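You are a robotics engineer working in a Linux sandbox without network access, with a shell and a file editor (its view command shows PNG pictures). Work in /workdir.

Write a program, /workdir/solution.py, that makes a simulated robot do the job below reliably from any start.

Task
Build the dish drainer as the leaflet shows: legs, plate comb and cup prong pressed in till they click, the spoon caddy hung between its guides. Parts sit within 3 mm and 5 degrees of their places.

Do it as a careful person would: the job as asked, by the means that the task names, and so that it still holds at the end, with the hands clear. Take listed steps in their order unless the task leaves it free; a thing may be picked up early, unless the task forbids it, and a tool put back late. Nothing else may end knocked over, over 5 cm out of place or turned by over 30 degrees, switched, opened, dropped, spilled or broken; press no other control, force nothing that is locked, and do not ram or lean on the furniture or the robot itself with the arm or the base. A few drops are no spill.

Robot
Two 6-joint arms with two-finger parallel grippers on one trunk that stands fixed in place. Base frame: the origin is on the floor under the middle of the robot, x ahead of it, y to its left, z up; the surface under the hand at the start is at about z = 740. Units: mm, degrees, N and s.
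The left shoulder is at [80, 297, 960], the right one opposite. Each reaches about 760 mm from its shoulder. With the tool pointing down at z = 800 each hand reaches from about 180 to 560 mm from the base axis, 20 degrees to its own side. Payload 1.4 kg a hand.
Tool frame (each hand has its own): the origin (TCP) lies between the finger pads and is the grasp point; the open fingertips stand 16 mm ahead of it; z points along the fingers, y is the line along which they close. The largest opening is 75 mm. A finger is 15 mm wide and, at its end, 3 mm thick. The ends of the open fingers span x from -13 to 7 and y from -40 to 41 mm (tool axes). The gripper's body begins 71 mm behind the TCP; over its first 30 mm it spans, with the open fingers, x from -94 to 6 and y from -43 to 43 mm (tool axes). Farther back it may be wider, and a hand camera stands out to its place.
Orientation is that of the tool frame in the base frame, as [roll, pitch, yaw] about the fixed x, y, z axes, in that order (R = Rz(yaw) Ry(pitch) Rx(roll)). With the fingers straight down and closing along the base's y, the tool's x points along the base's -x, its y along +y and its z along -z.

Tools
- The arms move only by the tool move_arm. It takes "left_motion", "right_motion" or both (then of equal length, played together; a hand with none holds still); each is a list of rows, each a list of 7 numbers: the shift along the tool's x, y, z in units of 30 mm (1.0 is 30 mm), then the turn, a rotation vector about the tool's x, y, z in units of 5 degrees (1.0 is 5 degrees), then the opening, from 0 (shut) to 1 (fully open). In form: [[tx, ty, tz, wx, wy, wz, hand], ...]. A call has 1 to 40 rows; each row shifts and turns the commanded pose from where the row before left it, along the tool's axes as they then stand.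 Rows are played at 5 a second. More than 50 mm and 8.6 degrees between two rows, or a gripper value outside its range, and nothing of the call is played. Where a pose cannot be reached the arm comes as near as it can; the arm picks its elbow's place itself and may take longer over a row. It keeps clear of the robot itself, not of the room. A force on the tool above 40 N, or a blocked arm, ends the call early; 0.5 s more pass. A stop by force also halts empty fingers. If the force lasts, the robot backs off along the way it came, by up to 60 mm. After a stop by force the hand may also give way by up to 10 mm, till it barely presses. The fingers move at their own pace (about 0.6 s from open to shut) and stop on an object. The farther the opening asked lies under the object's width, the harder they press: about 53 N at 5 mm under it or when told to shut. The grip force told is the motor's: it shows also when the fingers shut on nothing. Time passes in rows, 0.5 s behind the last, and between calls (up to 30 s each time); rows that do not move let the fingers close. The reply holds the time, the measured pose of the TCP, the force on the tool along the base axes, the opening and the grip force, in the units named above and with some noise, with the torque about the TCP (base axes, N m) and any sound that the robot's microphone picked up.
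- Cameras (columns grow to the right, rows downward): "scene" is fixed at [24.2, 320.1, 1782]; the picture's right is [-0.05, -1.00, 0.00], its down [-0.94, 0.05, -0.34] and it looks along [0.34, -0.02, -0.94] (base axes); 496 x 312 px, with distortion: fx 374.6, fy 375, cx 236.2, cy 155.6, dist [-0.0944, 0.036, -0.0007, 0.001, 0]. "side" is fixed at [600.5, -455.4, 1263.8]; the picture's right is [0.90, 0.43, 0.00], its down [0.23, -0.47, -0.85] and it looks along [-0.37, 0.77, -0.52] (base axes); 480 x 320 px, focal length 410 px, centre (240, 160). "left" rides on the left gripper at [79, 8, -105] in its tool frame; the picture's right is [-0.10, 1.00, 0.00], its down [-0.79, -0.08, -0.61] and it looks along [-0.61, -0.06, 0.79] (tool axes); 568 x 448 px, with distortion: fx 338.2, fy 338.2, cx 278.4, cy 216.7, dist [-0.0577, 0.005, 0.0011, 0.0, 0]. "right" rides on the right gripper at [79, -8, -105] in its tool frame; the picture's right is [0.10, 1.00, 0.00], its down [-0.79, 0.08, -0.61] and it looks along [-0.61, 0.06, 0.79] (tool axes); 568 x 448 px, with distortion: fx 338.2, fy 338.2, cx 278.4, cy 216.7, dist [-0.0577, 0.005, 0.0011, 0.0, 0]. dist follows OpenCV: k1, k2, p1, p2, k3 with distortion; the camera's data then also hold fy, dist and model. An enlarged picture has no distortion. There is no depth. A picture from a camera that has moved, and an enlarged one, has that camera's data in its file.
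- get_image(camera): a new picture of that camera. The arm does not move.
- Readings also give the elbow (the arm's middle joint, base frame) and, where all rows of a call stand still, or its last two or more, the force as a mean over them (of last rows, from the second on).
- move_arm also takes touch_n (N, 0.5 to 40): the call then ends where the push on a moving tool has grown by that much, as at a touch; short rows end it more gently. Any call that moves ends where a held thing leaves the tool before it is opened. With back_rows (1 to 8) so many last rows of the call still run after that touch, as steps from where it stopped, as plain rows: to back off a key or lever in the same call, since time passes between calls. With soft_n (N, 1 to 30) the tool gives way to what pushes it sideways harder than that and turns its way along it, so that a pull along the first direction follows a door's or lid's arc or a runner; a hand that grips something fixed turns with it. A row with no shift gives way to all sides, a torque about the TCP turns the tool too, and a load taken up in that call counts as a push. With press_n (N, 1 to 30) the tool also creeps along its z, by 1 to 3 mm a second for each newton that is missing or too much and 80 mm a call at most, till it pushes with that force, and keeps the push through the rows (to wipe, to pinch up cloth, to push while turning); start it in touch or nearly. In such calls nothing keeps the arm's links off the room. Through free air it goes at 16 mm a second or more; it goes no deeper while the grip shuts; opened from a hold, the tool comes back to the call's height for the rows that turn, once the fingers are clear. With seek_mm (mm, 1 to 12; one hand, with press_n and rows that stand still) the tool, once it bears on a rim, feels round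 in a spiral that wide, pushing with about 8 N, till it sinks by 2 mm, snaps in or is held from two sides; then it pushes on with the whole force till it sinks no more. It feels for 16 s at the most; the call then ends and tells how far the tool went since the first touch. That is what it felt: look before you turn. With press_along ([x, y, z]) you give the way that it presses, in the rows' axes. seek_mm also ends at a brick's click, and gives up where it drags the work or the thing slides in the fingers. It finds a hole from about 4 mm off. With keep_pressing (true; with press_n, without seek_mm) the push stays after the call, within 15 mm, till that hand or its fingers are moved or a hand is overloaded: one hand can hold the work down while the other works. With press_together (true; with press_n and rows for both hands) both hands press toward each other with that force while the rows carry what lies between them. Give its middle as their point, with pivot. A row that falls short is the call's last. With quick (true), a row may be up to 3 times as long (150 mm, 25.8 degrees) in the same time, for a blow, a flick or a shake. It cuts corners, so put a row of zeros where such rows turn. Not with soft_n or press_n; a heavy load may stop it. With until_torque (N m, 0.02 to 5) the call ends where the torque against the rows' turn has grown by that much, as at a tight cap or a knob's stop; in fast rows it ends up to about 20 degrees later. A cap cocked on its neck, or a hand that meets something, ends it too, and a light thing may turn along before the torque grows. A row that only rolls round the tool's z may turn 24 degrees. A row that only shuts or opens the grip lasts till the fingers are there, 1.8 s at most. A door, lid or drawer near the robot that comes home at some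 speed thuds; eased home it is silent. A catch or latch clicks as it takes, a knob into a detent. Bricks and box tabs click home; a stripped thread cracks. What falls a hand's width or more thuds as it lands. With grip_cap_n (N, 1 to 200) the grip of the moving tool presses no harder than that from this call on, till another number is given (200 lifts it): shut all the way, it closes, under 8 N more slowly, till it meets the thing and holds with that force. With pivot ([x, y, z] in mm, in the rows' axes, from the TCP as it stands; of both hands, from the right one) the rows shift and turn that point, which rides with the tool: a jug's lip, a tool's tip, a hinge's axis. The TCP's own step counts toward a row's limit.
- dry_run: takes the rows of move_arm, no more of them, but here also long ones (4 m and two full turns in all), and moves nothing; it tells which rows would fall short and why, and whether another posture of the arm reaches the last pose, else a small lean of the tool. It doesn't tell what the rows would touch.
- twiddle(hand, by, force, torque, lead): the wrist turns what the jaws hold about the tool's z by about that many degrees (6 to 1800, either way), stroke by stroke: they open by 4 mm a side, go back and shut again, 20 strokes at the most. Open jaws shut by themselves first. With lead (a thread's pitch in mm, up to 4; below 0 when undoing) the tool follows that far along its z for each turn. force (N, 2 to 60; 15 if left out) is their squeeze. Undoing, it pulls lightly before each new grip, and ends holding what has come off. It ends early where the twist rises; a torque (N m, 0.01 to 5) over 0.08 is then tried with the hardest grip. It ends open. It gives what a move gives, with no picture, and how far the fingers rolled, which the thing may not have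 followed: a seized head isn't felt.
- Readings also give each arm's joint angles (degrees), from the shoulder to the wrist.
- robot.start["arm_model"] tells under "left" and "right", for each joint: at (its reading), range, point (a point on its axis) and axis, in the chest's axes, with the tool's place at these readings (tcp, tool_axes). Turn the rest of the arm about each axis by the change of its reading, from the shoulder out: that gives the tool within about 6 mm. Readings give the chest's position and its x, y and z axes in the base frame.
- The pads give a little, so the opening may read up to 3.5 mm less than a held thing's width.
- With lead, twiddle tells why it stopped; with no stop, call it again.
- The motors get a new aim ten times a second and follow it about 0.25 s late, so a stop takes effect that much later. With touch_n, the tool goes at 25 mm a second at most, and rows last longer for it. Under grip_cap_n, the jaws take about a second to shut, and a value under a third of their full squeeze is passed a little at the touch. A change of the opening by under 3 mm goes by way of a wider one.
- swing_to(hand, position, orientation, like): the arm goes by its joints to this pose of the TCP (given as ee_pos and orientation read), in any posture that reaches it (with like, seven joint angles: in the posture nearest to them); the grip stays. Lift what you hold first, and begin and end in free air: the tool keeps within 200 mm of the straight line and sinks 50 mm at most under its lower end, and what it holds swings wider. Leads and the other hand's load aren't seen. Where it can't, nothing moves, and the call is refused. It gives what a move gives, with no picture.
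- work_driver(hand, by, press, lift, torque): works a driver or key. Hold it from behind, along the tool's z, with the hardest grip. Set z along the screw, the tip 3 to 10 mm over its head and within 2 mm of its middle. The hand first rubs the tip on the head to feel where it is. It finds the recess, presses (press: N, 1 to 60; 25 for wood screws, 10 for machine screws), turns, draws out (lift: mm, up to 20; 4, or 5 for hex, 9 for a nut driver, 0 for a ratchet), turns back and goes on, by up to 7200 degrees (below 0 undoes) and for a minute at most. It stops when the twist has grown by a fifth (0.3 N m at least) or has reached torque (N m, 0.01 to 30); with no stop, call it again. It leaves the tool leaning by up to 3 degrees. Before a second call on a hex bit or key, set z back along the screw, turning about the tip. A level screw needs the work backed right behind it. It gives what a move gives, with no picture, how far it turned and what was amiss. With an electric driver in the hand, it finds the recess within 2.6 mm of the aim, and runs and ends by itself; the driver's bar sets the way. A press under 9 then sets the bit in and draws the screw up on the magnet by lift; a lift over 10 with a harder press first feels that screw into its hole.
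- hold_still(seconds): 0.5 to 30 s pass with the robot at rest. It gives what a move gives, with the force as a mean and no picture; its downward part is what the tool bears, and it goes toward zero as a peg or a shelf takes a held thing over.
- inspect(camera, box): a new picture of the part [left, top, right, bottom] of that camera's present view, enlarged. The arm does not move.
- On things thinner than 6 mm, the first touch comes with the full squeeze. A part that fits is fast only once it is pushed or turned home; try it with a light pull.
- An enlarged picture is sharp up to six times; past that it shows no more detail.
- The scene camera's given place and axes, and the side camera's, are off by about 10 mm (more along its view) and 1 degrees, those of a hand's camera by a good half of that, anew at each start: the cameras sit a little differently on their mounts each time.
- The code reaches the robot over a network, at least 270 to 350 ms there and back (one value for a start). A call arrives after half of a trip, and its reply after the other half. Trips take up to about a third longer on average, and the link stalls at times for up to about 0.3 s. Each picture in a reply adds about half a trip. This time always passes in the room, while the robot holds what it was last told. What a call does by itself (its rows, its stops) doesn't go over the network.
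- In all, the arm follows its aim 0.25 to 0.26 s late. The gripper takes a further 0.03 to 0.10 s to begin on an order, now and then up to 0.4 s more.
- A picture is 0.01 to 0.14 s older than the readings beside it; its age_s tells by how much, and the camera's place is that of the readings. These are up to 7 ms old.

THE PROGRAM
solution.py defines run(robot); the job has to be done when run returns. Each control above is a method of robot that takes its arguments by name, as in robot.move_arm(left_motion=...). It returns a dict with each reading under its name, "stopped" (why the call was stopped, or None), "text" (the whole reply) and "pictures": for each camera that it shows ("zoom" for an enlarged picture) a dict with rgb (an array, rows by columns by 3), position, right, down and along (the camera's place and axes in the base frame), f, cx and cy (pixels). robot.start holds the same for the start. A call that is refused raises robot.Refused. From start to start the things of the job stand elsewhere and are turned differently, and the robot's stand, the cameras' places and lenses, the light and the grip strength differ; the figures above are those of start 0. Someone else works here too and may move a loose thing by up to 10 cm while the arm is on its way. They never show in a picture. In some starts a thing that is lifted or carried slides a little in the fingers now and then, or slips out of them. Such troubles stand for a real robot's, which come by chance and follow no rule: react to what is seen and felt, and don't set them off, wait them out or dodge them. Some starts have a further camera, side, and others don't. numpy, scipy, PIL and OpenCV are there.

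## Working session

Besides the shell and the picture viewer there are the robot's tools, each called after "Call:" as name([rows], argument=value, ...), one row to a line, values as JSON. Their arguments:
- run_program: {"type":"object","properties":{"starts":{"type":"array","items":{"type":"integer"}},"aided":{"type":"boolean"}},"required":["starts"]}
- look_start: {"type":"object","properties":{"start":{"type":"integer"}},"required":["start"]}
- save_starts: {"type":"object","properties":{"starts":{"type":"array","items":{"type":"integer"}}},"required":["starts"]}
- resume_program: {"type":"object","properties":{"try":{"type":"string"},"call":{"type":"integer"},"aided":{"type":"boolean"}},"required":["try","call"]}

Start 0 reads:
time: 0.0
left_ee_pos: [302.7, 250.1, 956.2]
left_orientation: [-179.9, -0.7, -179.9]
left_contact_force: [0.0, 0.2, 0.4]
left_moment: [0.0, 0.0, 0.02]
left_grip_width: 74.9
left_grasp_force: 0.0
left_joint angles: [9.8, 5.0, 0.0, 104.9, 70.7, 89.8, 9.8]
left_elbow: [101.9, 292.9, 1223.0]
right_ee_pos: [264.6, -67.2, 997.5]
right_orientation: [-179.3, 0.0, -179.4]
right_contact_force: [-0.2, 0.1, 0.7]
right_moment: [0.01, 0.0, -0.05]
right_grip_width: 74.9
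right_grasp_force: 0.0
right_joint angles: [43.4, 15.7, 0.0, 82.7, 82.1, 90.5, 42.9]
right_elbow: [127.1, -237.0, 1214.0]
chest position: [0.1, -0.1, 959.9]
chest axes: [[1.0, 0.0004, 0.0], [-0.0004, 1.0, 0.0], [0.0, 0.0, 1.0]]
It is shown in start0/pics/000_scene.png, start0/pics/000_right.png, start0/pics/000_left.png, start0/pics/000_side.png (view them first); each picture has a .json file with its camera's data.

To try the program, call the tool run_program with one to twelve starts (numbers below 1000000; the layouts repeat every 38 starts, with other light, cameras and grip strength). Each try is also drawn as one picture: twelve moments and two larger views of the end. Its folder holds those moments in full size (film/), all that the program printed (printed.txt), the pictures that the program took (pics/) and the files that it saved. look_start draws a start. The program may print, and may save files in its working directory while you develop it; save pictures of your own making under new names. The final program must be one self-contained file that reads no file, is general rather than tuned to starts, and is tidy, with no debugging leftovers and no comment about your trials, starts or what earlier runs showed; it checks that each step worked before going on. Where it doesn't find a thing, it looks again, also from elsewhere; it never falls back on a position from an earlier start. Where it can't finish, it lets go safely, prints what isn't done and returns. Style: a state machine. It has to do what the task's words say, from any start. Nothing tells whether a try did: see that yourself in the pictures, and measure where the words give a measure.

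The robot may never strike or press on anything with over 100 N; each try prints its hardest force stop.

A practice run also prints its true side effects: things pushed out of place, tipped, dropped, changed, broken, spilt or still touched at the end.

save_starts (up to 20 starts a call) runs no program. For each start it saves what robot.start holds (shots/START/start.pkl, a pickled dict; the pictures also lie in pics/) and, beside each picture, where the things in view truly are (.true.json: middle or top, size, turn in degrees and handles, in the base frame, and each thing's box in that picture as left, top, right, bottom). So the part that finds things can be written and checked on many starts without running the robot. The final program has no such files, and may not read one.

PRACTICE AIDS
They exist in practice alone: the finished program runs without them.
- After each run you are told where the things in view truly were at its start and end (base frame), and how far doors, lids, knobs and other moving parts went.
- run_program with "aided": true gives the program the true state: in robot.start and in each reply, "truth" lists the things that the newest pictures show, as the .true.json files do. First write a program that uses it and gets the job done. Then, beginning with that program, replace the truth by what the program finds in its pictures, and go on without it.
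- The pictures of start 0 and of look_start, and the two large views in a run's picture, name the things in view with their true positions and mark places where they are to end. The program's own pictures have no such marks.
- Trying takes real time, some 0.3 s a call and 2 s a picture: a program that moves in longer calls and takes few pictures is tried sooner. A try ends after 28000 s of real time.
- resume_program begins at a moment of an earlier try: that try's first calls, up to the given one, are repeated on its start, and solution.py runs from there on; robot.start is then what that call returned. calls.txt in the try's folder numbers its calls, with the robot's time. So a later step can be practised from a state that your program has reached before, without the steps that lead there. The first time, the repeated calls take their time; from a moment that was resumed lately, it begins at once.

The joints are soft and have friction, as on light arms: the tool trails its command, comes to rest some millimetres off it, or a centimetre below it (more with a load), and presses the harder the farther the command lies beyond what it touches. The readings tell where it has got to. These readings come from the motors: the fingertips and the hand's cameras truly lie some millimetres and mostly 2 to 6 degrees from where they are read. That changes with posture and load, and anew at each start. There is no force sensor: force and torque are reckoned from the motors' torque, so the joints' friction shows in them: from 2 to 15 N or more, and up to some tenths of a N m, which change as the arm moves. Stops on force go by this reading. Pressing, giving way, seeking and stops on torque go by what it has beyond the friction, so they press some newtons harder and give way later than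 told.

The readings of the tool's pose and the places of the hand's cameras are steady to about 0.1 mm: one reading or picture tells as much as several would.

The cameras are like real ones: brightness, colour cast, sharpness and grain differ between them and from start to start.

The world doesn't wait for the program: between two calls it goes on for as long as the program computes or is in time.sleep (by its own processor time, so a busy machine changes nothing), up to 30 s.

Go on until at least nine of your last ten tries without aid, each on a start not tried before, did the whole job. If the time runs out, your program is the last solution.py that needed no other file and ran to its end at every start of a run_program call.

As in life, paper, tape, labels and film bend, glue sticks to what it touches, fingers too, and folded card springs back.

```bash
cd /workdir; ls -laR . | head -60; for f in start0/pics/*.json; do echo $f; cat $f; echo; done; nproc; free -g; python3 -V; pip list 2>/dev/null
```

```text
.:
total 16
drwxr-xr-x  4 agent agent 4096 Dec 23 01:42 .
drwxr-xr-x 22 root  root  4096 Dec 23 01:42 ..
drwxr-xr-x  2 agent agent 4096 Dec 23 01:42 pics
drwxr-xr-x  3 agent agent 4096 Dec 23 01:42 start0

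./pics:
total 8
drwxr-xr-x 2 agent agent 4096 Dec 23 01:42 .
drwxr-xr-x 4 agent agent 4096 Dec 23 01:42 ..

./start0:
total 12
drwxr-xr-x 3 agent agent 4096 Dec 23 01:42 .
drwxr-xr-x 4 agent agent 4096 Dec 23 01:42 ..
drwxr-xr-x 2 agent agent 4096 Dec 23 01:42 pics

./start0/pics:
total 1152
drwxr-xr-x 2 agent agent   4096 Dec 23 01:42 .
drwxr-xr-x 3 agent agent   4096 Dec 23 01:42 ..
-rw-r--r-- 1 agent agent    270 Jan  1  1970 000_left.json
-rw-r--r-- 1 agent agent 373833 Jan  1  1970 000_left.png
-rw-r--r-- 1 agent agent    271 Jan  1  1970 000_right.json
-rw-r--r-- 1 agent agent 308586 Jan  1  1970 000_right.png
-rw-r--r-- 1 agent agent    273 Jan  1  1970 000_scene.json
-rw-r--r-- 1 agent agent 226834 Jan  1  1970 000_scene.png
-rw-r--r-- 1 agent agent    194 Jan  1  1970 000_side.json
-rw-r--r-- 1 agent agent 237116 Jan  1  1970 000_side.png
start0/pics/000_left.json
{"position": [224.3, 257.8, 1062.1], "right": [0.098, 0.9952, -0.0047], "down": [0.7938, -0.0753, 0.6035], "along": [0.6002, -0.0628, -0.7973], "f": 338.2, "cx": 278.4, "cy": 216.7, "fy": 338.2, "dist": [-0.0577, 0.005, 0.0011, 0.0, 0], "model": "radial", "age_s": 0.04}
start0/pics/000_right.json
{"position": [185.7, -75.9, 1102.6], "right": [-0.1061, 0.9943, -0.0126], "down": [0.7861, 0.0917, 0.6112], "along": [0.6089, 0.0549, -0.7913], "f": 338.2, "cx": 278.4, "cy": 216.7, "fy": 338.2, "dist": [-0.0577, 0.005, 0.0011, 0.0, 0], "model": "radial", "age_s": 0.044}
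start0/pics/000_scene.json
{"position": [24.2, 320.1, 1782.0], "right": [-0.0486, -0.9988, 0.0], "down": [-0.9378, 0.0457, -0.3443], "along": [0.3438, -0.0167, -0.9389], "f": 374.6, "cx": 236.2, "cy": 155.6, "fy": 375.0, "dist": [-0.0944, 0.036, -0.0007, 0.001, 0], "model": "radial", "age_s": 0.039}
start0/pics/000_side.json
{"position": [600.5, -455.4, 1263.8], "right": [0.9018, 0.4321, 0.0], "down": [0.2265, -0.4727, -0.8516], "along": [-0.368, 0.768, -0.5242], "f": 409.5, "cx": 240.0, "cy": 160.0, "age_s": 0.031}
2
               total        used        free      shared  buff/cache   available
Mem:               3           0           3           0           0           3
Swap:              0           0           0
Python 3.13.15
```

View /workdir/start0/pics/000_scene.png

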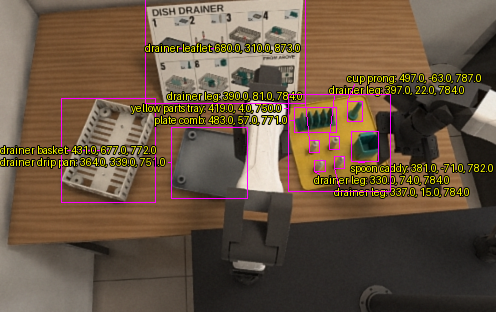

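View /workdir/start0/pics/000_right.png

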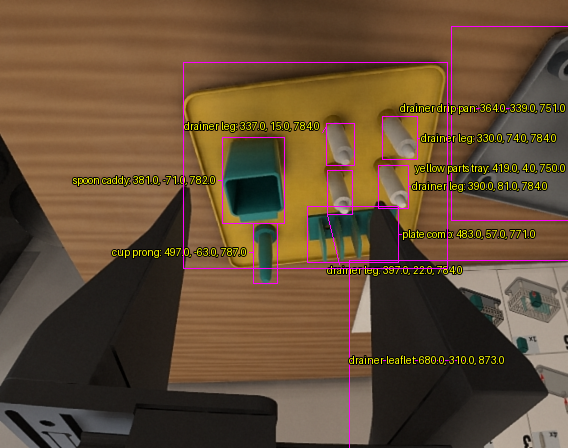

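View /workdir/start0/pics/000_left.png

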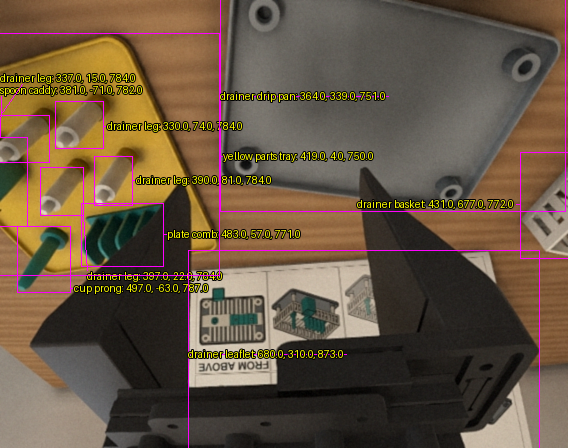

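View /workdir/start0/pics/000_side.png

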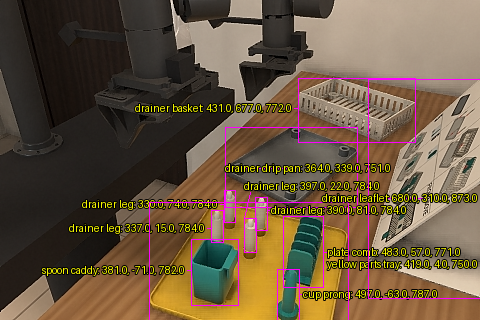

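Call:
save_starts(starts=[0,1,2,3,4,5,6,7,8,9,10,11,12,13,14,15,16,17,18,19])

```text
shots/0: start.pkl, pics/000_scene.true.json, pics/000_right.true.json, pics/000_left.true.json, pics/000_side.true.json
shots/1: start.pkl, pics/000_scene.true.json, pics/000_right.true.json, pics/000_left.true.json, pics/000_side.true.json
shots/2: start.pkl, pics/000_scene.true.json, pics/000_right.true.json, pics/000_left.true.json, pics/000_side.true.json
shots/3: start.pkl, pics/000_scene.true.json, pics/000_right.true.json, pics/000_left.true.json, pics/000_side.true.json
shots/4: start.pkl, pics/000_scene.true.json, pics/000_right.true.json, pics/000_left.true.json, pics/000_side.true.json
shots/5: start.pkl, pics/000_scene.true.json, pics/000_right.true.json, pics/000_left.true.json, pics/000_side.true.json
shots/6: start.pkl, pics/000_scene.true.json, pics/000_right.true.json, pics/000_left.true.json, pics/000_side.true.json
shots/7: start.pkl, pics/000_scene.true.json, pics/000_right.true.json, pics/000_left.true.json, pics/000_side.true.json
shots/8: start.pkl, pics/000_scene.true.json, pics/000_right.true.json, pics/000_left.true.json, pics/000_side.true.json
shots/9: start.pkl, pics/000_scene.true.json, pics/000_right.true.json, pics/000_left.true.json, pics/000_side.true.json
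shots/10: start.pkl, pics/000_scene.true.json, pics/000_right.true.json, pics/000_left.true.json, pics/000_side.true.json
shots/11: start.pkl, pics/000_scene.true.json, pics/000_right.true.json, pics/000_left.true.json, pics/000_side.true.json
shots/12: start.pkl, pics/000_scene.true.json, pics/000_right.true.json, pics/000_left.true.json, pics/000_side.true.json
shots/13: start.pkl, pics/000_scene.true.json, pics/000_right.true.json, pics/000_left.true.json, pics/000_side.true.json
shots/14: start.pkl, pics/000_scene.true.json, pics/000_right.true.json, pics/000_left.true.json, pics/000_side.true.json
shots/15: start.pkl, pics/000_scene.true.json, pics/000_right.true.json, pics/000_left.true.json, pics/000_side.true.json
shots/16: start.pkl, pics/000_scene.true.json, pics/000_right.true.json, pics/000_left.true.json, pics/000_side.true.json
shots/17: start.pkl, pics/000_scene.true.json, pics/000_right.true.json, pics/000_left.true.json, pics/000_side.true.json
shots/18: start.pkl, pics/000_scene.true.json, pics/000_right.true.json, pics/000_left.true.json, pics/000_side.true.json
shots/19: start.pkl, pics/000_scene.true.json, pics/000_right.true.json, pics/000_left.true.json, pics/000_side.true.json
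```

Call:
look_start(start=1)

```text
time: 0.0
left_ee_pos: [265.3, 59.0, 957.3]
left_orientation: [-179.5, -0.1, 179.8]
left_contact_force: [0.0, -0.1, -0.4]
left_moment: [0.01, 0.0, -0.01]
left_grip_width: 74.9
left_grasp_force: 0.1
left_joint angles: [43.8, 16.3, 0.0, 91.1, 72.4, 89.6, 43.7]
left_elbow: [128.0, 234.9, 1213.1]
right_ee_pos: [353.7, -248.9, 956.4]
right_orientation: [-179.6, -0.1, -180.0]
right_contact_force: [0.6, -0.4, -0.8]
right_moment: [-0.01, 0.02, 0.0]
right_grip_width: 74.9
right_grasp_force: 0.0
right_joint angles: [8.8, 15.5, 0.0, 92.3, 72.3, 90.4, 8.8]
right_elbow: [149.0, -286.0, 1213.9]
chest position: [-0.2, 0.0, 960.0]
chest axes: [[1.0, 0.0, 0.0], [0.0, 1.0, 0.0], [0.0, 0.0, 1.0]]
pictures: runs/002_start1/pics/000_scene.png, runs/002_start1/pics/000_right.png, runs/002_start1/pics/000_left.png, runs/002_start1/pics/000_side.png
```

Call:
save_starts(starts=[20,21,22,23,24,25,26,27,28,29,30,31,32,33,34,35,36,37])

```text
shots/20: start.pkl, pics/000_scene.true.json, pics/000_right.true.json, pics/000_left.true.json, pics/000_side.true.json
shots/21: start.pkl, pics/000_scene.true.json, pics/000_right.true.json, pics/000_left.true.json, pics/000_side.true.json
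shots/22: start.pkl, pics/000_scene.true.json, pics/000_right.true.json, pics/000_left.true.json, pics/000_side.true.json
shots/23: start.pkl, pics/000_scene.true.json, pics/000_right.true.json, pics/000_left.true.json, pics/000_side.true.json
shots/24: start.pkl, pics/000_scene.true.json, pics/000_right.true.json, pics/000_left.true.json, pics/000_side.true.json
shots/25: start.pkl, pics/000_scene.true.json, pics/000_right.true.json, pics/000_left.true.json, pics/000_side.true.json
shots/26: start.pkl, pics/000_scene.true.json, pics/000_right.true.json, pics/000_left.true.json, pics/000_side.true.json
shots/27: start.pkl, pics/000_scene.true.json, pics/000_right.true.json, pics/000_left.true.json, pics/000_side.true.json
shots/28: start.pkl, pics/000_scene.true.json, pics/000_right.true.json, pics/000_left.true.json, pics/000_side.true.json
shots/29: start.pkl, pics/000_scene.true.json, pics/000_right.true.json, pics/000_left.true.json, pics/000_side.true.json
shots/30: start.pkl, pics/000_scene.true.json, pics/000_right.true.json, pics/000_left.true.json, pics/000_side.true.json
shots/31: start.pkl, pics/000_scene.true.json, pics/000_right.true.json, pics/000_left.true.json, pics/000_side.true.json
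shots/32: start.pkl, pics/000_scene.true.json, pics/000_right.true.json, pics/000_left.true.json, pics/000_side.true.json
shots/33: start.pkl, pics/000_scene.true.json, pics/000_right.true.json, pics/000_left.true.json, pics/000_side.true.json
shots/34: start.pkl, pics/000_scene.true.json, pics/000_right.true.json, pics/000_left.true.json, pics/000_side.true.json
shots/35: start.pkl, pics/000_scene.true.json, pics/000_right.true.json, pics/000_left.true.json, pics/000_side.true.json
shots/36: start.pkl, pics/000_scene.true.json, pics/000_right.true.json, pics/000_left.true.json, pics/000_side.true.json
shots/37: start.pkl, pics/000_scene.true.json, pics/000_right.true.json, pics/000_left.true.json, pics/000_side.true.json
```

```bash
cd /workdir; ls shots/0/pics; cat shots/0/pics/000_scene.true.json; echo; python3 -c "
import pickle
d=pickle.load(open('shots/0/start.pkl','rb'))
for k,v in d.items():
    if k=='pictures':
        for c,p in v.items():
            print(c,{a:(b if a!='rgb' else b.shape) for a,b in p.items()})
    else: print(k,repr(v))
"; python3 -c "
import numpy,scipy,cv2,PIL;print(numpy.__version__,scipy.__version__,cv2.__version__,PIL.__version__)
import pkgutil;print([m.name for m in pkgutil.iter_modules() if 'site-packages' in str(m.module_finder)])"; which gcc g++ cc; df -h /workdir
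```

```text
000_left.json
000_left.png
000_left.true.json
000_right.json
000_right.png
000_right.true.json
000_scene.json
000_scene.png
000_scene.true.json
000_side.json
000_side.png
000_side.true.json
{"time_s": 0.0, "things": [{"name": "drainer drip pan", "centre": [364.0, 339.0, 751.0], "size": [285.0, 195.0, 22.0], "yaw": -105.0, "tilt": 0, "foot_top_z": [740.0, 762.0], "box": [171, 127, 247, 198]}, {"name": "drainer basket", "centre": [431.0, 677.0, 772.0], "size": [270.0, 180.0, 64.0], "yaw": 161.0, "tilt": 0, "foot_top_z": [740.0, 804.0], "box": [61, 98, 155, 202]}, {"name": "spoon caddy", "centre": [381.0, -71.0, 782.0], "size": [56.0, 58.0, 75.0], "yaw": -84.0, "tilt": 0, "foot_top_z": [744.0, 819.0], "box": [351, 131, 378, 161]}, {"name": "drainer leg", "centre": [330.0, 74.0, 784.0], "size": [19.0, 19.0, 77.0], "yaw": 96.0, "tilt": 0, "foot_top_z": [746.0, 823.0], "box": [314, 160, 325, 171]}, {"name": "drainer leg", "centre": [337.0, 15.0, 784.0], "size": [19.0, 19.0, 77.0], "yaw": 96.0, "tilt": 0, "foot_top_z": [746.0, 823.0], "box": [334, 156, 344, 168]}, {"name": "drainer leg", "centre": [390.0, 81.0, 784.0], "size": [19.0, 19.0, 77.0], "yaw": 96.0, "tilt": 0, "foot_top_z": [746.0, 823.0], "box": [309, 140, 319, 152]}, {"name": "drainer leg", "centre": [397.0, 22.0, 784.0], "size": [19.0, 19.0, 77.0], "yaw": 96.0, "tilt": 0, "foot_top_z": [746.0, 823.0], "box": [329, 136, 339, 149]}, {"name": "plate comb", "centre": [483.0, 57.0, 771.0], "size": [120.0, 44.0, 55.0], "yaw": -84.0, "tilt": 0, "foot_top_z": [744.0, 799.0], "box": [294, 107, 336, 132]}, {"name": "cup prong", "centre": [497.0, -63.0, 787.0], "size": [32.0, 30.0, 87.0], "yaw": 96.0, "tilt": 0, "foot_top_z": [744.0, 831.0], "box": [347, 101, 362, 121]}, {"name": "yellow parts tray", "centre": [419.0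, 4.0, 750.0], "size": [270.0, 270.0, 20.0], "yaw": -84.0, "tilt": 0, "foot_top_z": [740.0, 760.0], "box": [288, 94, 390, 191]}, {"name": "drainer leaflet", "centre": [680.0, 310.0, 873.0], "size": [420.0, 193.0, 265.0], "yaw": -90.0, "tilt": 0, "foot_top_z": [740.0, 1005.0], "box": [145, -3, 305, 103]}]}
stopped None
text 'time: 0.0\nleft_ee_pos: [302.7, 250.1, 956.2]\nleft_orientation: [-179.9, -0.7, -179.9]\nleft_contact_force: [0.0, 0.2, 0.4]\nleft_moment: [0.0, 0.0, 0.02]\nleft_grip_width: 74.9\nleft_grasp_force: 0.0\nleft_joint angles: [9.8, 5.0, 0.0, 104.9, 70.7, 89.8, 9.8]\nleft_elbow: [101.9, 292.9, 1223.0]\nright_ee_pos: [264.6, -67.2, 997.5]\nright_orientation: [-179.3, 0.0, -179.4]\nright_contact_force: [-0.2, 0.1, 0.7]\nright_moment: [0.01, 0.0, -0.05]\nright_grip_width: 74.9\nright_grasp_force: 0.0\nright_joint angles: [43.4, 15.7, 0.0, 82.7, 82.1, 90.5, 42.9]\nright_elbow: [127.1, -237.0, 1214.0]\nchest position: [0.1, -0.1, 959.9]\nchest axes: [[1.0, 0.0004, 0.0], [-0.0004, 1.0, 0.0], [0.0, 0.0, 1.0]]'
time 0.0
left_ee_pos [302.7, 250.1, 956.2]
left_orientation [-179.9, -0.7, -179.9]
left_contact_force [0.0, 0.2, 0.4]
left_moment [0.0, 0.0, 0.02]
left_grip_width 74.9
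left_grasp_force 0.0
left_joint angles [9.8, 5.0, 0.0, 104.9, 70.7, 89.8, 9.8]
left_elbow [101.9, 292.9, 1223.0]
right_ee_pos [264.6, -67.2, 997.5]
right_orientation [-179.3, 0.0, -179.4]
right_contact_force [-0.2, 0.1, 0.7]
right_moment [0.01, 0.0, -0.05]
right_grip_width 74.9
right_grasp_force 0.0
right_joint angles [43.4, 15.7, 0.0, 82.7, 82.1, 90.5, 42.9]
right_elbow [127.1, -237.0, 1214.0]
chest position [0.1, -0.1, 959.9]
chest axes [[1.0, 0.0004, 0.0], [-0.0004, 1.0, 0.0], [0.0, 0.0, 1.0]]
scene {'position': array([  24.2,  320.1, 1782. ]), 'right': array([-0.0486, -0.9988,  0.    ]), 'down': array([-0.9378,  0.0457, -0.3443]), 'along': array([ 0.3438, -0.0167, -0.9389]), 'f': 374.6, 'cx': 236.2, 'cy': 155.6, 'fy': 375.0, 'dist': array([-0.0944,  0.036 , -0.0007,  0.001 ,  0.    ]), 'model': 'radial', 'age_s': 0.039, 'rgb': (312, 496, 3)}
right {'position': array([ 185.7,  -75.9, 1102.6]), 'right': array([-0.1061,  0.9943, -0.0126]), 'down': array([0.7861, 0.0917, 0.6112]), 'along': array([ 0.6089,  0.0549, -0.7913]), 'f': 338.2, 'cx': 278.4, 'cy': 216.7, 'fy': 338.2, 'dist': array([-0.0577,  0.005 ,  0.0011,  0.    ,  0.    ]), 'model': 'radial', 'age_s': 0.044, 'rgb': (448, 568, 3)}
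left {'position': array([ 224.3,  257.8, 1062.1]), 'right': array([ 0.098 ,  0.9952, -0.0047]), 'down': array([ 0.7938, -0.0753,  0.6035]), 'along': array([ 0.6002, -0.0628, -0.7973]), 'f': 338.2, 'cx': 278.4, 'cy': 216.7, 'fy': 338.2, 'dist': array([-0.0577,  0.005 ,  0.0011,  0.    ,  0.    ]), 'model': 'radial', 'age_s': 0.04, 'rgb': (448, 568, 3)}
side {'position': array([ 600.5, -455.4, 1263.8]), 'right': array([0.9018, 0.4321, 0.    ]), 'down': array([ 0.2265, -0.4727, -0.8516]), 'along': array([-0.368 ,  0.768 , -0.5242]), 'f': 409.5, 'cx': 240.0, 'cy': 160.0, 'age_s': 0.031, 'rgb': (320, 480, 3)}
arm_model {'left': {'at': [9.75, 4.98, 0.0, 104.94, 70.7, 89.75, 9.78], 'range': [[-148.0, 173.0], [-88.0, 118.0], [0.0, 0.0], [2.0, 175.0], [-88.0, 88.0], [2.0, 178.0], [-118.0, 118.0]], 'point': [[60.0, 300.0, -40.9], [79.7, 296.6, 0.0], [79.7, 296.6, 0.0], [102.3, 292.7, 263.0], [349.5, 250.2, 235.9], [387.6, 243.7, 161.5], [348.3, 250.3, 126.6]], 'axis': [[0.0, 0.0, -1.0], [0.1694, 0.9856, 0.0], [0.0, 0.0, 0.0], [0.1694, 0.9856, 0.0], [0.1694, 0.9856, 0.0], [0.9855, -0.1693, -0.0108], [0.0114, 0.0024, 0.9999]], 'slides': [False, False, False, False, False, False, False], 'tcp': [302.8, 250.0, -3.8], 'tool_axes': [[-0.9999, -0.0005, 0.0114], [-0.0005, 1.0, -0.0024], [-0.0114, -0.0024, -0.9999]]}, 'right': {'at': [43.4, 15.7, 0.0, 82.67, 82.09, 90.5, 42.86], 'range': [[-148.0, 173.0], [-88.0, 118.0], [0.0, 0.0], [2.0, 175.0], [-88.0, 88.0], [2.0, 178.0], [-118.0, 118.0]], 'point': [[60.0, -300.0, -40.9], [74.5, -286.2, 0.0], [74.5, -286.2, 0.0], [126.4, -237.2, 254.2], [308.9, -64.6, 277.8], [337.2, -37.9, 203.5], [308.5, -65.5, 168.5]], 'axis': [[0.0, 0.0, 1.0], [-0.687, 0.7266, 0.0], [0.0, 0.0, 0.0], [-0.687, 0.7266, 0.0], [-0.687, 0.7266, 0.0], [-0.7266, -0.687, 0.0081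], [0.0001, -0.012, -0.9999]], 'slides': [False, False, False, False, False, False, False], 'tcp': [264.5, -67.5, 37.6], 'tool_axes': [[-1.0, -0.0095, 0.0], [-0.0095, 0.9999, -0.012], [0.0001, -0.012, -0.9999]]}}
2.3.5 1.16.1 4.12.0 12.3.0
['OpenGL', 'PIL', 'absl', 'etils', 'fsspec', 'glfw', 'importlib_resources', 'mujoco', 'numpy', 'scipy', 'typing_extensions', 'zipp']
Filesystem      Size  Used Avail Use% Mounted on
/dev/vda        252G  1.5G   80G   2% /which: no gcc in (/usr/local/sbin:/usr/local/bin:/usr/sbin:/usr/bin:/sbin:/bin)
which: no g++ in (/usr/local/sbin:/usr/local/bin:/usr/sbin:/usr/bin:/sbin:/bin)
which: no cc in (/usr/local/sbin:/usr/local/bin:/usr/sbin:/usr/bin:/sbin:/bin)
```

```bash
cd /workdir; mkdir -p dev; cat > dev/common.py <<'E'
import json,pickle,glob,os,numpy as np,cv2
def truth(s):
    out={}
    for f in sorted(glob.glob(f'/workdir/shots/{s}/pics/*.true.json')):
        for t in json.load(open(f))['things']:
            out[(t['name'],tuple(t['centre']))]=t
    return list(out.values())
def start(s): return pickle.load(open(f'/workdir/shots/{s}/start.pkl','rb'))
def montage(ims,cols,path,scale=1):
    h=max(i.shape[0] for i in ims);w=max(i.shape[1] for i in ims)
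    rows=(len(ims)+cols-1)//cols
    M=np.zeros((rows*h,cols*w,3),np.uint8)
    for k,i in enumerate(ims):
        M[k//cols*h:k//cols*h+i.shape[0],k%cols*w:k%cols*w+i.shape[1]]=i
    if scale!=1: M=cv2.resize(M,None,fx=scale,fy=scale,interpolation=cv2.INTER_AREA if scale<1 else cv2.INTER_CUBIC)
    cv2.imwrite(path,M[...,::-1])
E
cd dev; python3 -c "
from common import *
for s in range(38):
    T=truth(s); d=start(s)
    print(s,list(d['pictures']),d['left_ee_pos'],d['right_ee_pos'],d['chest position'], d['pictures']['scene']['position'])
    print('   ',' | '.join(f\"{t['name'].split()[-1]} {[int(x) for x in t['centre']]} {int(t['yaw'])}\" for t in T))
print(set((t['name'],tuple(t['size'])) for s in range(38) for t in truth(s)))
montage([start(s)['pictures']['scene']['rgb'] for s in range(12)],3,'/tmp/a.png')
montage([start(s)['pictures']['scene']['rgb'] for s in range(12,24)],3,'/tmp/b.png')
montage([start(s)['pictures']['scene']['rgb'] for s in range(24,38)],3,'/tmp/c.png')
"
```

```text
0 ['scene', 'right', 'left', 'side'] [302.7, 250.1, 956.2] [264.6, -67.2, 997.5] [0.1, -0.1, 959.9] [  24.2  320.1 1782. ]
    pan [364, 339, 751] -105 | basket [431, 677, 772] 161 | caddy [381, -71, 782] -84 | leg [330, 74, 784] 96 | leg [337, 15, 784] 96 | leg [390, 81, 784] 96 | leg [397, 22, 784] 96 | comb [483, 57, 771] -84 | prong [497, -63, 787] 96 | tray [419, 4, 750] -84 | leaflet [680, 310, 873] -90
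1 ['scene', 'right', 'left', 'side'] [265.3, 59.0, 957.3] [353.7, -248.9, 956.4] [-0.2, 0.0, 960.0] [ 454.1   11.6 1836.7]
    pan [405, 130, 751] 7 | basket [396, 508, 772] 103 | caddy [445, -232, 782] -153 | leg [393, -91, 784] 92 | leg [395, -151, 784] 92 | leg [453, -89, 784] 92 | leg [455, -149, 784] 92 | comb [537, -110, 771] 63 | prong [548, -241, 787] 92 | tray [476, -168, 750] -88
2 ['scene', 'right', 'left', 'side'] [263.1, 69.4, 997.4] [286.4, -171.5, 1009.0] [0.1, 0.2, 960.0] [ 194.9  119.6 1832.1]
    pan [465, 219, 751] 19 | basket [549, 592, 772] -159 | caddy [458, -234, 782] -96 | leg [440, -81, 784] 84 | leg [434, -141, 784] 84 | leg [500, -88, 784] 84 | leg [494, -147, 784] 84 | comb [586, -132, 771] -96 | prong [568, -235, 787] -151 | tray [511, -169, 750] -96
3 ['scene', 'right', 'left', 'side'] [259.5, 85.1, 1007.3] [353.6, -175.7, 955.6] [-0.0, 0.1, 959.9] [ 229.1  487.5 1775.4]
    pan [530, 148, 751] -96 | basket [591, 546, 772] -27 | caddy [521, -227, 782] -89 | leg [485, -78, 784] 91 | leg [486, -138, 784] 91 | leg [545, -77, 784] 91 | leg [546, -137, 784] 91 | comb [635, -111, 771] -89 | prong [637, -231, 787] 91 | tray [566, -157, 750] -89
4 ['scene', 'right', 'left', 'side'] [266.4, 65.9, 993.7] [213.3, -507.4, 1023.3] [0.1, -0.1, 960.0] [  27.7  212.3 2234.8]
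    pan [459, 126, 751] -19 | basket [529, 464, 772] 161 | caddy [467, -315, 782] -122 | leg [404, -153, 784] 100 | leg [414, -212, 784] 100 | leg [463, -143, 784] 100 | leg [473, -202, 784] 100 | comb [558, -162, 771] -80 | prong [578, -280, 787] 100 | tray [497, -218, 750] -80
5 ['scene', 'right', 'left', 'side'] [343.8, 192.3, 956.9] [262.2, -70.1, 1007.0] [-0.0, -0.0, 959.9] [ 475.1  236.3 1829. ]
    pan [482, 348, 751] 95 | basket [500, 654, 772] 169 | caddy [473, -92, 782] -93 | leg [445, 60, 784] 87 | leg [443, 0, 784] 87 | leg [505, 57, 784] 87 | leg [503, -3, 784] 87 | comb [594, 18, 771] -93 | prong [570, -76, 787] -39 | tray [522, -24, 750] -93
6 ['scene', 'right', 'left', 'side'] [345.3, 188.9, 955.6] [315.6, -103.4, 955.4] [0.1, -0.1, 960.0] [ -11.5  348.3 1806.9]
    pan [442, 344, 751] -91 | basket [451, 712, 772] -54 | caddy [411, -116, 782] -82 | leg [356, 28, 784] 98 | leg [365, -32, 784] 98 | leg [416, 36, 784] 98 | leg [424, -23, 784] 98 | comb [510, 14, 771] -82 | prong [511, -108, 787] 76 | tray [447, -40, 750] -82 | leaflet [730, 343, 873] -92
7 ['scene', 'right', 'left', 'side'] [339.0, 202.6, 957.1] [263.7, -65.8, 995.9] [-0.1, 0.1, 960.1] [  49.6  334.8 1751.7]
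    pan [439, 301, 751] -18 | basket [429, 605, 772] 158 | caddy [417, -69, 782] -89 | leg [380, 80, 784] 91 | leg [381, 20, 784] 91 | leg [440, 82, 784] 91 | leg [441, 22, 784] 91 | comb [530, 49, 771] -89 | prong [533, -71, 787] 91 | tray [461, 2, 750] -89 | leaflet [728, 302, 873] -89
8 ['scene', 'right', 'left', 'side'] [316.6, 100.6, 956.2] [293.1, -559.8, 957.3] [0.0, 0.0, 960.0] [ 345.8   91.4 1999.9]
    pan [489, 192, 751] -88 | basket [493, 551, 772] -112 | caddy [480, -248, 782] -87 | leg [437, -100, 784] 93 | leg [441, -160, 784] 93 | leg [497, -97, 784] 93 | leg [501, -156, 784] 93 | comb [589, -126, 771] -87 | prong [578, -243, 787] 18 | tray [522, -175, 750] -87
9 ['scene', 'right', 'left', 'side'] [270.3, 42.8, 956.9] [316.5, -234.6, 956.2] [-0.1, -0.1, 959.9] [ 257.2  466.6 1793.6]
    pan [544, 108, 751] -172 | basket [551, 493, 772] -76 | caddy [498, -284, 782] -93 | leg [471, -133, 784] 87 | leg [468, -193, 784] 87 | leg [531, -136, 784] 87 | leg [528, -196, 784] 87 | comb [619, -175, 771] -93 | prong [623, -287, 787] -110 | tray [547, -217, 750] -93
10 ['scene', 'right', 'left', 'side'] [312.6, 243.3, 956.4] [315.3, -101.6, 957.2] [-0.2, 0.1, 960.1] [ 296.9  332.9 1812. ]
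    pan [529, 318, 751] -173 | basket [516, 689, 772] -2 | caddy [506, -74, 782] -82 | leg [451, 70, 784] 98 | leg [459, 10, 784] 98 | leg [511, 78, 784] 98 | leg [519, 19, 784] 98 | comb [616, 64, 771] -55 | prong [621, -63, 787] 98 | tray [541, 2, 750] -82
11 ['scene', 'right', 'left', 'side'] [268.7, 45.9, 957.5] [227.0, -497.3, 978.3] [-0.0, -0.2, 960.0] [ 158.5   69.5 1897.9]
    pan [462, 125, 751] 11 | basket [431, 432, 772] -147 | caddy [398, -232, 782] -94 | leg [375, -80, 784] 86 | leg [370, -139, 784] 86 | leg [434, -84, 784] 86 | leg [430, -144, 784] 86 | comb [522, -125, 771] -94 | prong [513, -245, 787] 86 | tray [449, -165, 750] -94
12 ['scene', 'right', 'left', 'side'] [315.6, 106.6, 956.9] [348.0, -183.4, 956.4] [0.0, -0.0, 960.0] [ 437.4  155.5 1832.3]
    pan [515, 173, 751] -159 | basket [647, 488, 772] 176 | caddy [502, -226, 782] -89 | leg [465, -77, 784] 91 | leg [466, -137, 784] 91 | leg [525, -76, 784] 91 | leg [526, -136, 784] 91 | comb [601, -125, 771] -122 | prong [618, -229, 787] 91 | tray [546, -156, 750] -89
13 ['scene', 'right', 'left', 'side'] [320.5, 89.7, 956.2] [315.9, -234.6, 955.2] [-0.1, -0.3, 960.0] [ 399.    23.8 1841.9]
    pan [460, 111, 751] -95 | basket [461, 508, 772] -17 | caddy [468, -265, 782] -88 | leg [429, -117, 784] 92 | leg [431, -177, 784] 92 | leg [489, -115, 784] 92 | leg [491, -175, 784] 92 | comb [580, -147, 771] -88 | prong [584, -267, 787] 92 | tray [512, -194, 750] -88
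14 ['scene', 'right', 'left', 'side'] [317.3, 108.7, 977.7] [293.9, -158.4, 1021.4] [-0.0, -0.0, 960.1] [ 167.5  246.4 1830.1]
    pan [437, 177, 751] -172 | basket [449, 550, 772] -82 | caddy [409, -204, 782] -96 | leg [391, -51, 784] 84 | leg [385, -111, 784] 84 | leg [451, -57, 784] 84 | leg [444, -117, 784] 84 | comb [537, -102, 771] -96 | prong [545, -201, 787] 72 | tray [462, -139, 750] -96 | leaflet [730, 160, 873] -90
15 ['scene', 'right', 'left', 'side'] [255.2, 95.0, 1018.6] [331.5, -213.7, 986.7] [-0.1, 0.0, 960.0] [  38.9  185.7 1776.5]
    pan [456, 202, 751] 73 | basket [428, 557, 772] 79 | caddy [454, -205, 782] -83 | leg [402, -60, 784] 97 | leg [410, -120, 784] 97 | leg [462, -53, 784] 97 | leg [469, -112, 784] 97 | comb [555, -77, 771] -83 | prong [584, -176, 787] 22 | tray [491, -130, 750] -83
16 ['scene', 'right', 'left', 'side'] [260.3, 83.4, 991.4] [322.6, -227.6, 1013.1] [0.1, -0.1, 960.0] [ 481.3   92.1 1856.5]
    pan [409, 160, 751] -165 | basket [440, 578, 772] -51 | caddy [407, -216, 782] -125 | leg [358, -65, 784] 91 | leg [359, -125, 784] 91 | leg [418, -63, 784] 91 | leg [419, -123, 784] 91 | comb [509, -97, 771] -89 | prong [511, -217, 787] 91 | tray [440, -143, 750] -89
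17 ['scene', 'right', 'left', 'side'] [310.7, 124.8, 956.8] [301.5, -146.8, 983.7] [0.1, -0.1, 960.1] [ 494.2   73.5 1823. ]
    pan [367, 231, 751] -174 | basket [391, 596, 772] 128 | caddy [335, -133, 782] -93 | leg [309, 18, 784] 87 | leg [306, -42, 784] 87 | leg [369, 15, 784] 87 | leg [366, -45, 784] 87 | comb [457, -25, 771] -93 | prong [466, -160, 787] 166 | tray [385, -66, 750] -93 | leaflet [666, 325, 873] -89
18 ['scene', 'right', 'left', 'side'] [267.5, 60.0, 957.1] [234.3, -492.3, 994.3] [0.1, -0.0, 960.0] [ 231.9  289.  1979.1]
    pan [533, 177, 751] 171 | basket [557, 577, 772] 104 | caddy [522, -274, 782] 15 | leg [478, -113, 784] 94 | leg [482, -173, 784] 94 | leg [538, -109, 784] 94 | leg [542, -169, 784] 94 | comb [630, -138, 771] -86 | prong [623, -248, 787] -141 | tray [563, -187, 750] -86
19 ['scene', 'right', 'left', 'side'] [303.5, 134.8, 1008.1] [274.4, -443.9, 955.3] [0.1, -0.0, 960.1] [  45.9  210.8 2267.6]
    pan [486, 262, 751] -172 | basket [492, 586, 772] -119 | caddy [439, -99, 782] -112 | leg [423, 31, 784] 89 | leg [422, -29, 784] 89 | leg [483, 30, 784] 89 | leg [482, -30, 784] 89 | comb [572, -7, 771] -91 | prong [561, -112, 787] 65 | tray [501, -50, 750] -91
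20 ['scene', 'right', 'left', 'side'] [280.1, 180.8, 1016.7] [322.1, -88.9, 956.1] [0.1, -0.1, 959.9] [ 716.5  620.6 2107. ]
    pan [412, 269, 751] -93 | basket [360, 621, 772] 62 | caddy [342, -118, 782] -90 | leg [307, 32, 784] 90 | leg [308, -28, 784] 90 | leg [367, 32, 784] 90 | leg [368, -28, 784] 90 | comb [457, -3, 771] -90 | prong [458, -123, 787] 90 | tray [388, -48, 750] -90 | leaflet [682, 234, 873] -102
21 ['scene', 'right', 'left', 'side'] [295.1, 153.8, 989.3] [309.9, -122.3, 1000.4] [0.1, -0.1, 960.1] [ 553.6  218.4 1864.9]
    pan [406, 260, 751] 103 | basket [450, 654, 772] -159 | caddy [403, -166, 782] -98 | leg [391, -12, 784] 82 | leg [382, -72, 784] 82 | leg [451, -21, 784] 82 | leg [442, -81, 784] 82 | comb [535, -69, 771] -98 | prong [502, -194, 787] 2 | tray [459, -103, 750] -98
22 ['scene', 'right', 'left', 'side'] [265.3, 59.8, 957.3] [327.6, -220.3, 984.9] [0.0, 0.1, 960.1] [ 111.6  144.4 1845. ]
    pan [371, 229, 751] 168 | basket [367, 570, 772] 157 | caddy [375, -227, 782] -36 | leg [314, -101, 784] 95 | leg [319, -160, 784] 95 | leg [374, -96, 784] 95 | leg [379, -155, 784] 95 | comb [466, -123, 771] -85 | prong [483, -224, 787] -121 | tray [401, -174, 750] -85 | leaflet [681, 172, 873] -88
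23 ['scene', 'right', 'left', 'side'] [270.0, 39.1, 957.0] [347.0, -270.5, 956.8] [0.1, 0.1, 960.0] [ 205.2   85.4 1799.3]
    pan [436, 112, 751] -21 | basket [403, 429, 772] 157 | caddy [411, -239, 782] 90 | leg [375, -103, 784] 88 | leg [372, -163, 784] 88 | leg [435, -106, 784] 88 | leg [432, -165, 784] 88 | comb [523, -144, 771] -92 | prong [518, -264, 787] 88 | tray [451, -186, 750] -92
24 ['scene', 'right', 'left', 'side'] [265.6, 59.5, 957.5] [296.2, -260.6, 956.3] [-0.1, 0.1, 960.1] [ 141.   125.6 1790.6]
    pan [510, 93, 751] -1 | basket [512, 410, 772] 114 | caddy [519, -292, 782] 101 | leg [481, -155, 784] 91 | leg [483, -215, 784] 91 | leg [541, -153, 784] 91 | leg [543, -213, 784] 91 | comb [632, -186, 771] -89 | prong [635, -306, 787] 91 | tray [563, -233, 750] -89
25 ['scene', 'right', 'left', 'side'] [347.8, 189.8, 956.9] [302.5, -137.4, 956.7] [-0.0, -0.0, 959.8] [ 238.   284.6 1842.6]
    pan [521, 324, 751] 74 | basket [501, 631, 772] -7 | caddy [468, -175, 782] -24 | leg [447, -22, 784] 91 | leg [449, -82, 784] 91 | leg [507, -20, 784] 91 | leg [509, -80, 784] 91 | comb [598, -54, 771] -89 | prong [600, -174, 787] 91 | tray [529, -100, 750] -89
26 ['scene', 'right', 'left', 'side'] [325.1, 78.9, 956.8] [343.8, -192.7, 956.4] [-0.1, -0.1, 959.9] [  31.    35.8 1488.1]
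    pan [408, 247, 751] 74 | basket [450, 616, 772] -42 | caddy [405, -222, 782] -89 | leg [368, -72, 784] 91 | leg [369, -132, 784] 91 | leg [428, -71, 784] 91 | leg [429, -131, 784] 91 | comb [521, -85, 771] -72 | prong [509, -209, 787] 163 | tray [449, -151, 750] -89 | leaflet [699, 219, 873] -89
27 ['scene', 'right', 'left', 'side'] [306.1, 125.1, 1001.8] [261.2, -462.0, 1016.6] [0.2, 0.1, 960.1] [ 167.4  301.9 1983.8]
    pan [537, 301, 751] 168 | basket [548, 656, 772] -114 | caddy [519, -202, 782] -71 | leg [438, -71, 784] 109 | leg [457, -128, 784] 109 | leg [495, -52, 784] 109 | leg [514, -109, 784] 109 | comb [603, -68, 771] -72 | prong [630, -170, 787] 109 | tray [540, -121, 750] -71
28 ['scene', 'right', 'left', 'side'] [269.0, 50.4, 957.2] [310.0, -244.1, 986.0] [0.2, 0.1, 959.9] [ 253.3  -55.9 1809.8]
    pan [412, 170, 751] 78 | basket [632, 499, 772] -77 | caddy [460, -258, 782] -83 | leg [407, -114, 784] 97 | leg [415, -173, 784] 97 | leg [467, -106, 784] 97 | leg [475, -166, 784] 97 | comb [561, -130, 771] -83 | prong [576, -249, 787] 97 | tray [497, -183, 750] -83
29 ['scene', 'right', 'left', 'side'] [313.5, 113.0, 956.9] [347.1, -186.4, 956.5] [-0.0, -0.2, 959.8] [ 688.8  427.6 1809.6]
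    pan [459, 144, 751] 167 | basket [491, 529, 772] 40 | caddy [473, -225, 782] -90 | leg [438, -76, 784] 90 | leg [438, -136, 784] 90 | leg [498, -75, 784] 90 | leg [498, -135, 784] 90 | comb [591, -95, 771] 71 | prong [576, -235, 787] 35 | tray [518, -155, 750] -90
30 ['scene', 'right', 'left', 'side'] [308.8, 124.0, 1002.0] [354.6, -171.8, 956.6] [0.2, -0.0, 960.1] [  36.5  391.4 1808.2]
    pan [426, 273, 751] -16 | basket [553, 616, 772] 75 | caddy [388, -211, 782] -170 | leg [360, -68, 784] 90 | leg [361, -128, 784] 90 | leg [420, -67, 784] 90 | leg [421, -127, 784] 90 | comb [509, -89, 771] 79 | prong [511, -222, 787] 90 | tray [441, -147, 750] -90
31 ['scene', 'right', 'left', 'side'] [323.8, 87.6, 956.8] [332.6, -212.9, 956.6] [-0.0, -0.0, 960.0] [ 217.6   12.5 1802.9]
    pan [530, 116, 751] -9 | basket [564, 521, 772] 52 | caddy [500, -236, 782] -163 | leg [469, -85, 784] 84 | leg [462, -144, 784] 84 | leg [528, -91, 784] 84 | leg [522, -151, 784] 84 | comb [614, -136, 771] -96 | prong [600, -255, 787] 84 | tray [539, -173, 750] -96
32 ['scene', 'right', 'left', 'side'] [307.8, 122.3, 958.9] [326.1, -220.4, 1000.2] [0.1, -0.0, 959.8] [ -12.2  305.7 2142.4]
    pan [413, 199, 751] -4 | basket [461, 563, 772] -170 | caddy [389, -206, 782] -93 | leg [363, -54, 784] 87 | leg [359, -114, 784] 87 | leg [423, -58, 784] 87 | leg [419, -118, 784] 87 | comb [511, -98, 771] -93 | prong [504, -217, 787] 87 | tray [438, -139, 750] -93 | leaflet [712, 131, 873] -89
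33 ['scene', 'right', 'left', 'side'] [315.9, 107.0, 957.3] [361.0, -250.4, 956.7] [0.2, 0.1, 959.9] [ 114.2  317.8 1844.6]
    pan [452, 183, 751] 168 | basket [449, 598, 772] -118 | caddy [416, -211, 782] -80 | leg [356, -69, 784] 100 | leg [366, -128, 784] 100 | leg [415, -58, 784] 100 | leg [426, -117, 784] 100 | comb [520, -73, 771] 93 | prong [531, -195, 787] 100 | tray [449, -134, 750] -80 | leaflet [730, 239, 873] -92
34 ['scene', 'right', 'left', 'side'] [312.5, 114.4, 957.1] [339.4, -199.5, 977.1] [-0.0, 0.2, 960.1] [ 505.6  258.7 1813.1]
    pan [450, 172, 751] 0 | basket [463, 447, 772] -24 | caddy [437, -246, 782] -2 | leg [430, -82, 784] 87 | leg [427, -141, 784] 87 | leg [490, -84, 784] 87 | leg [487, -144, 784] 87 | comb [578, -123, 771] -93 | prong [573, -243, 787] 87 | tray [506, -165, 750] -93
35 ['scene', 'right', 'left', 'side'] [267.9, 49.5, 957.2] [345.0, -193.2, 956.8] [-0.1, -0.0, 959.9] [ 225.8  280.3 1898. ]
    pan [523, 184, 751] 147 | basket [571, 595, 772] 58 | caddy [520, -271, 782] 5 | leg [471, -109, 784] 91 | leg [472, -169, 784] 91 | leg [531, -108, 784] 91 | leg [532, -168, 784] 91 | comb [622, -141, 771] -89 | prong [624, -261, 787] 91 | tray [553, -187, 750] -89
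36 ['scene', 'right', 'left', 'side'] [268.0, 48.1, 980.3] [228.5, -497.0, 992.0] [-0.1, 0.2, 959.9] [  84.   138.5 1909.1]
    pan [464, 159, 751] -96 | basket [425, 490, 772] -113 | caddy [419, -255, 782] -80 | leg [358, -114, 784] 100 | leg [369, -173, 784] 100 | leg [417, -103, 784] 100 | leg [428, -162, 784] 100 | comb [512, -121, 771] -80 | prong [523, -231, 787] 141 | tray [452, -178, 750] -80
37 ['scene', 'right', 'left', 'side'] [323.2, 79.3, 957.6] [249.6, -479.5, 1002.5] [0.1, 0.0, 960.0] [ 180.4  168.9 1983.7]
    pan [516, 236, 751] 158 | basket [555, 589, 772] 121 | caddy [510, -240, 782] -173 | leg [469, -73, 784] 92 | leg [472, -133, 784] 92 | leg [529, -71, 784] 92 | leg [531, -131, 784] 92 | comb [645, -108, 771] -89 | prong [646, -227, 787] 11 | tray [552, -150, 750] -88
{('drainer leaflet', (420.0, 193.0, 265.0)), ('spoon caddy', (56.0, 58.0, 75.0)), ('drainer basket', (270.0, 180.0, 64.0)), ('cup prong', (32.0, 30.0, 87.0)), ('yellow parts tray', (270.0, 270.0, 20.0)), ('drainer leg', (19.0, 19.0, 77.0)), ('plate comb', (120.0, 44.0, 55.0)), ('drainer drip pan', (285.0, 195.0, 22.0))}
```

View /tmp/a.png

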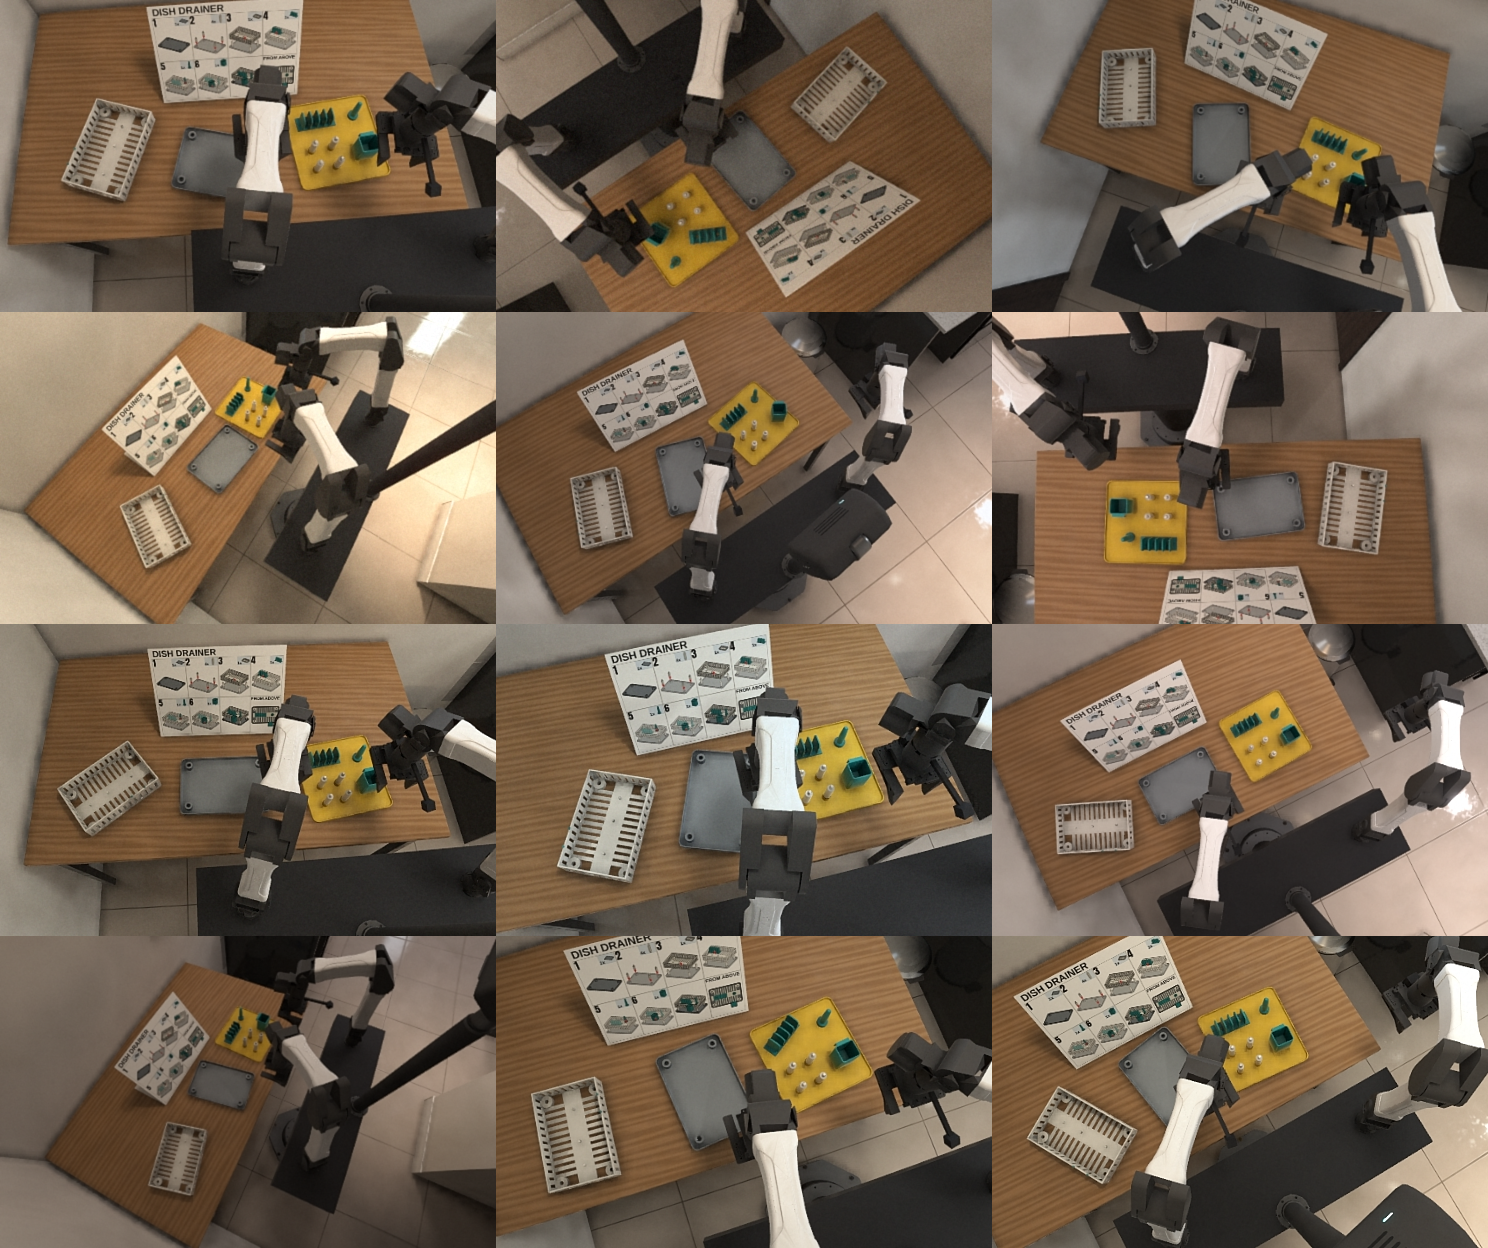

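```bash
cd /workdir; cat > solution.py <<'E'
import numpy as np
def run(robot):
    r=robot.swing_to(hand='left',position=[200,420,1000],orientation=[180,0,180]); print(r['text'])
    for cam,box in [('scene',[140,0,310,106]),('scene',[145,10,228,62]),('scene',[222,8,305,60]),('scene',[150,52,233,104]),('scene',[222,50,305,102]),
                    ('scene',[55,95,160,205]),('scene',[70,95,160,150]),('scene',[55,150,140,205]),('scene',[165,120,285,215]),('scene',[285,90,395,195]),
                    ('side',[290,70,420,150]),('side',[180,180,280,270]),('side',[180,230,260,310]),('side',[260,210,340,320]),('side',[270,120,360,175])]:
        r=robot.inspect(camera=cam,box=box)
        print(r['text'], {k:(v if k!='rgb' else v.shape) for k,v in r['pictures']['zoom'].items()})
    print(r.keys()); print(r.get('truth'))
    print(dir(robot))
E
```

```text
(no output)
```

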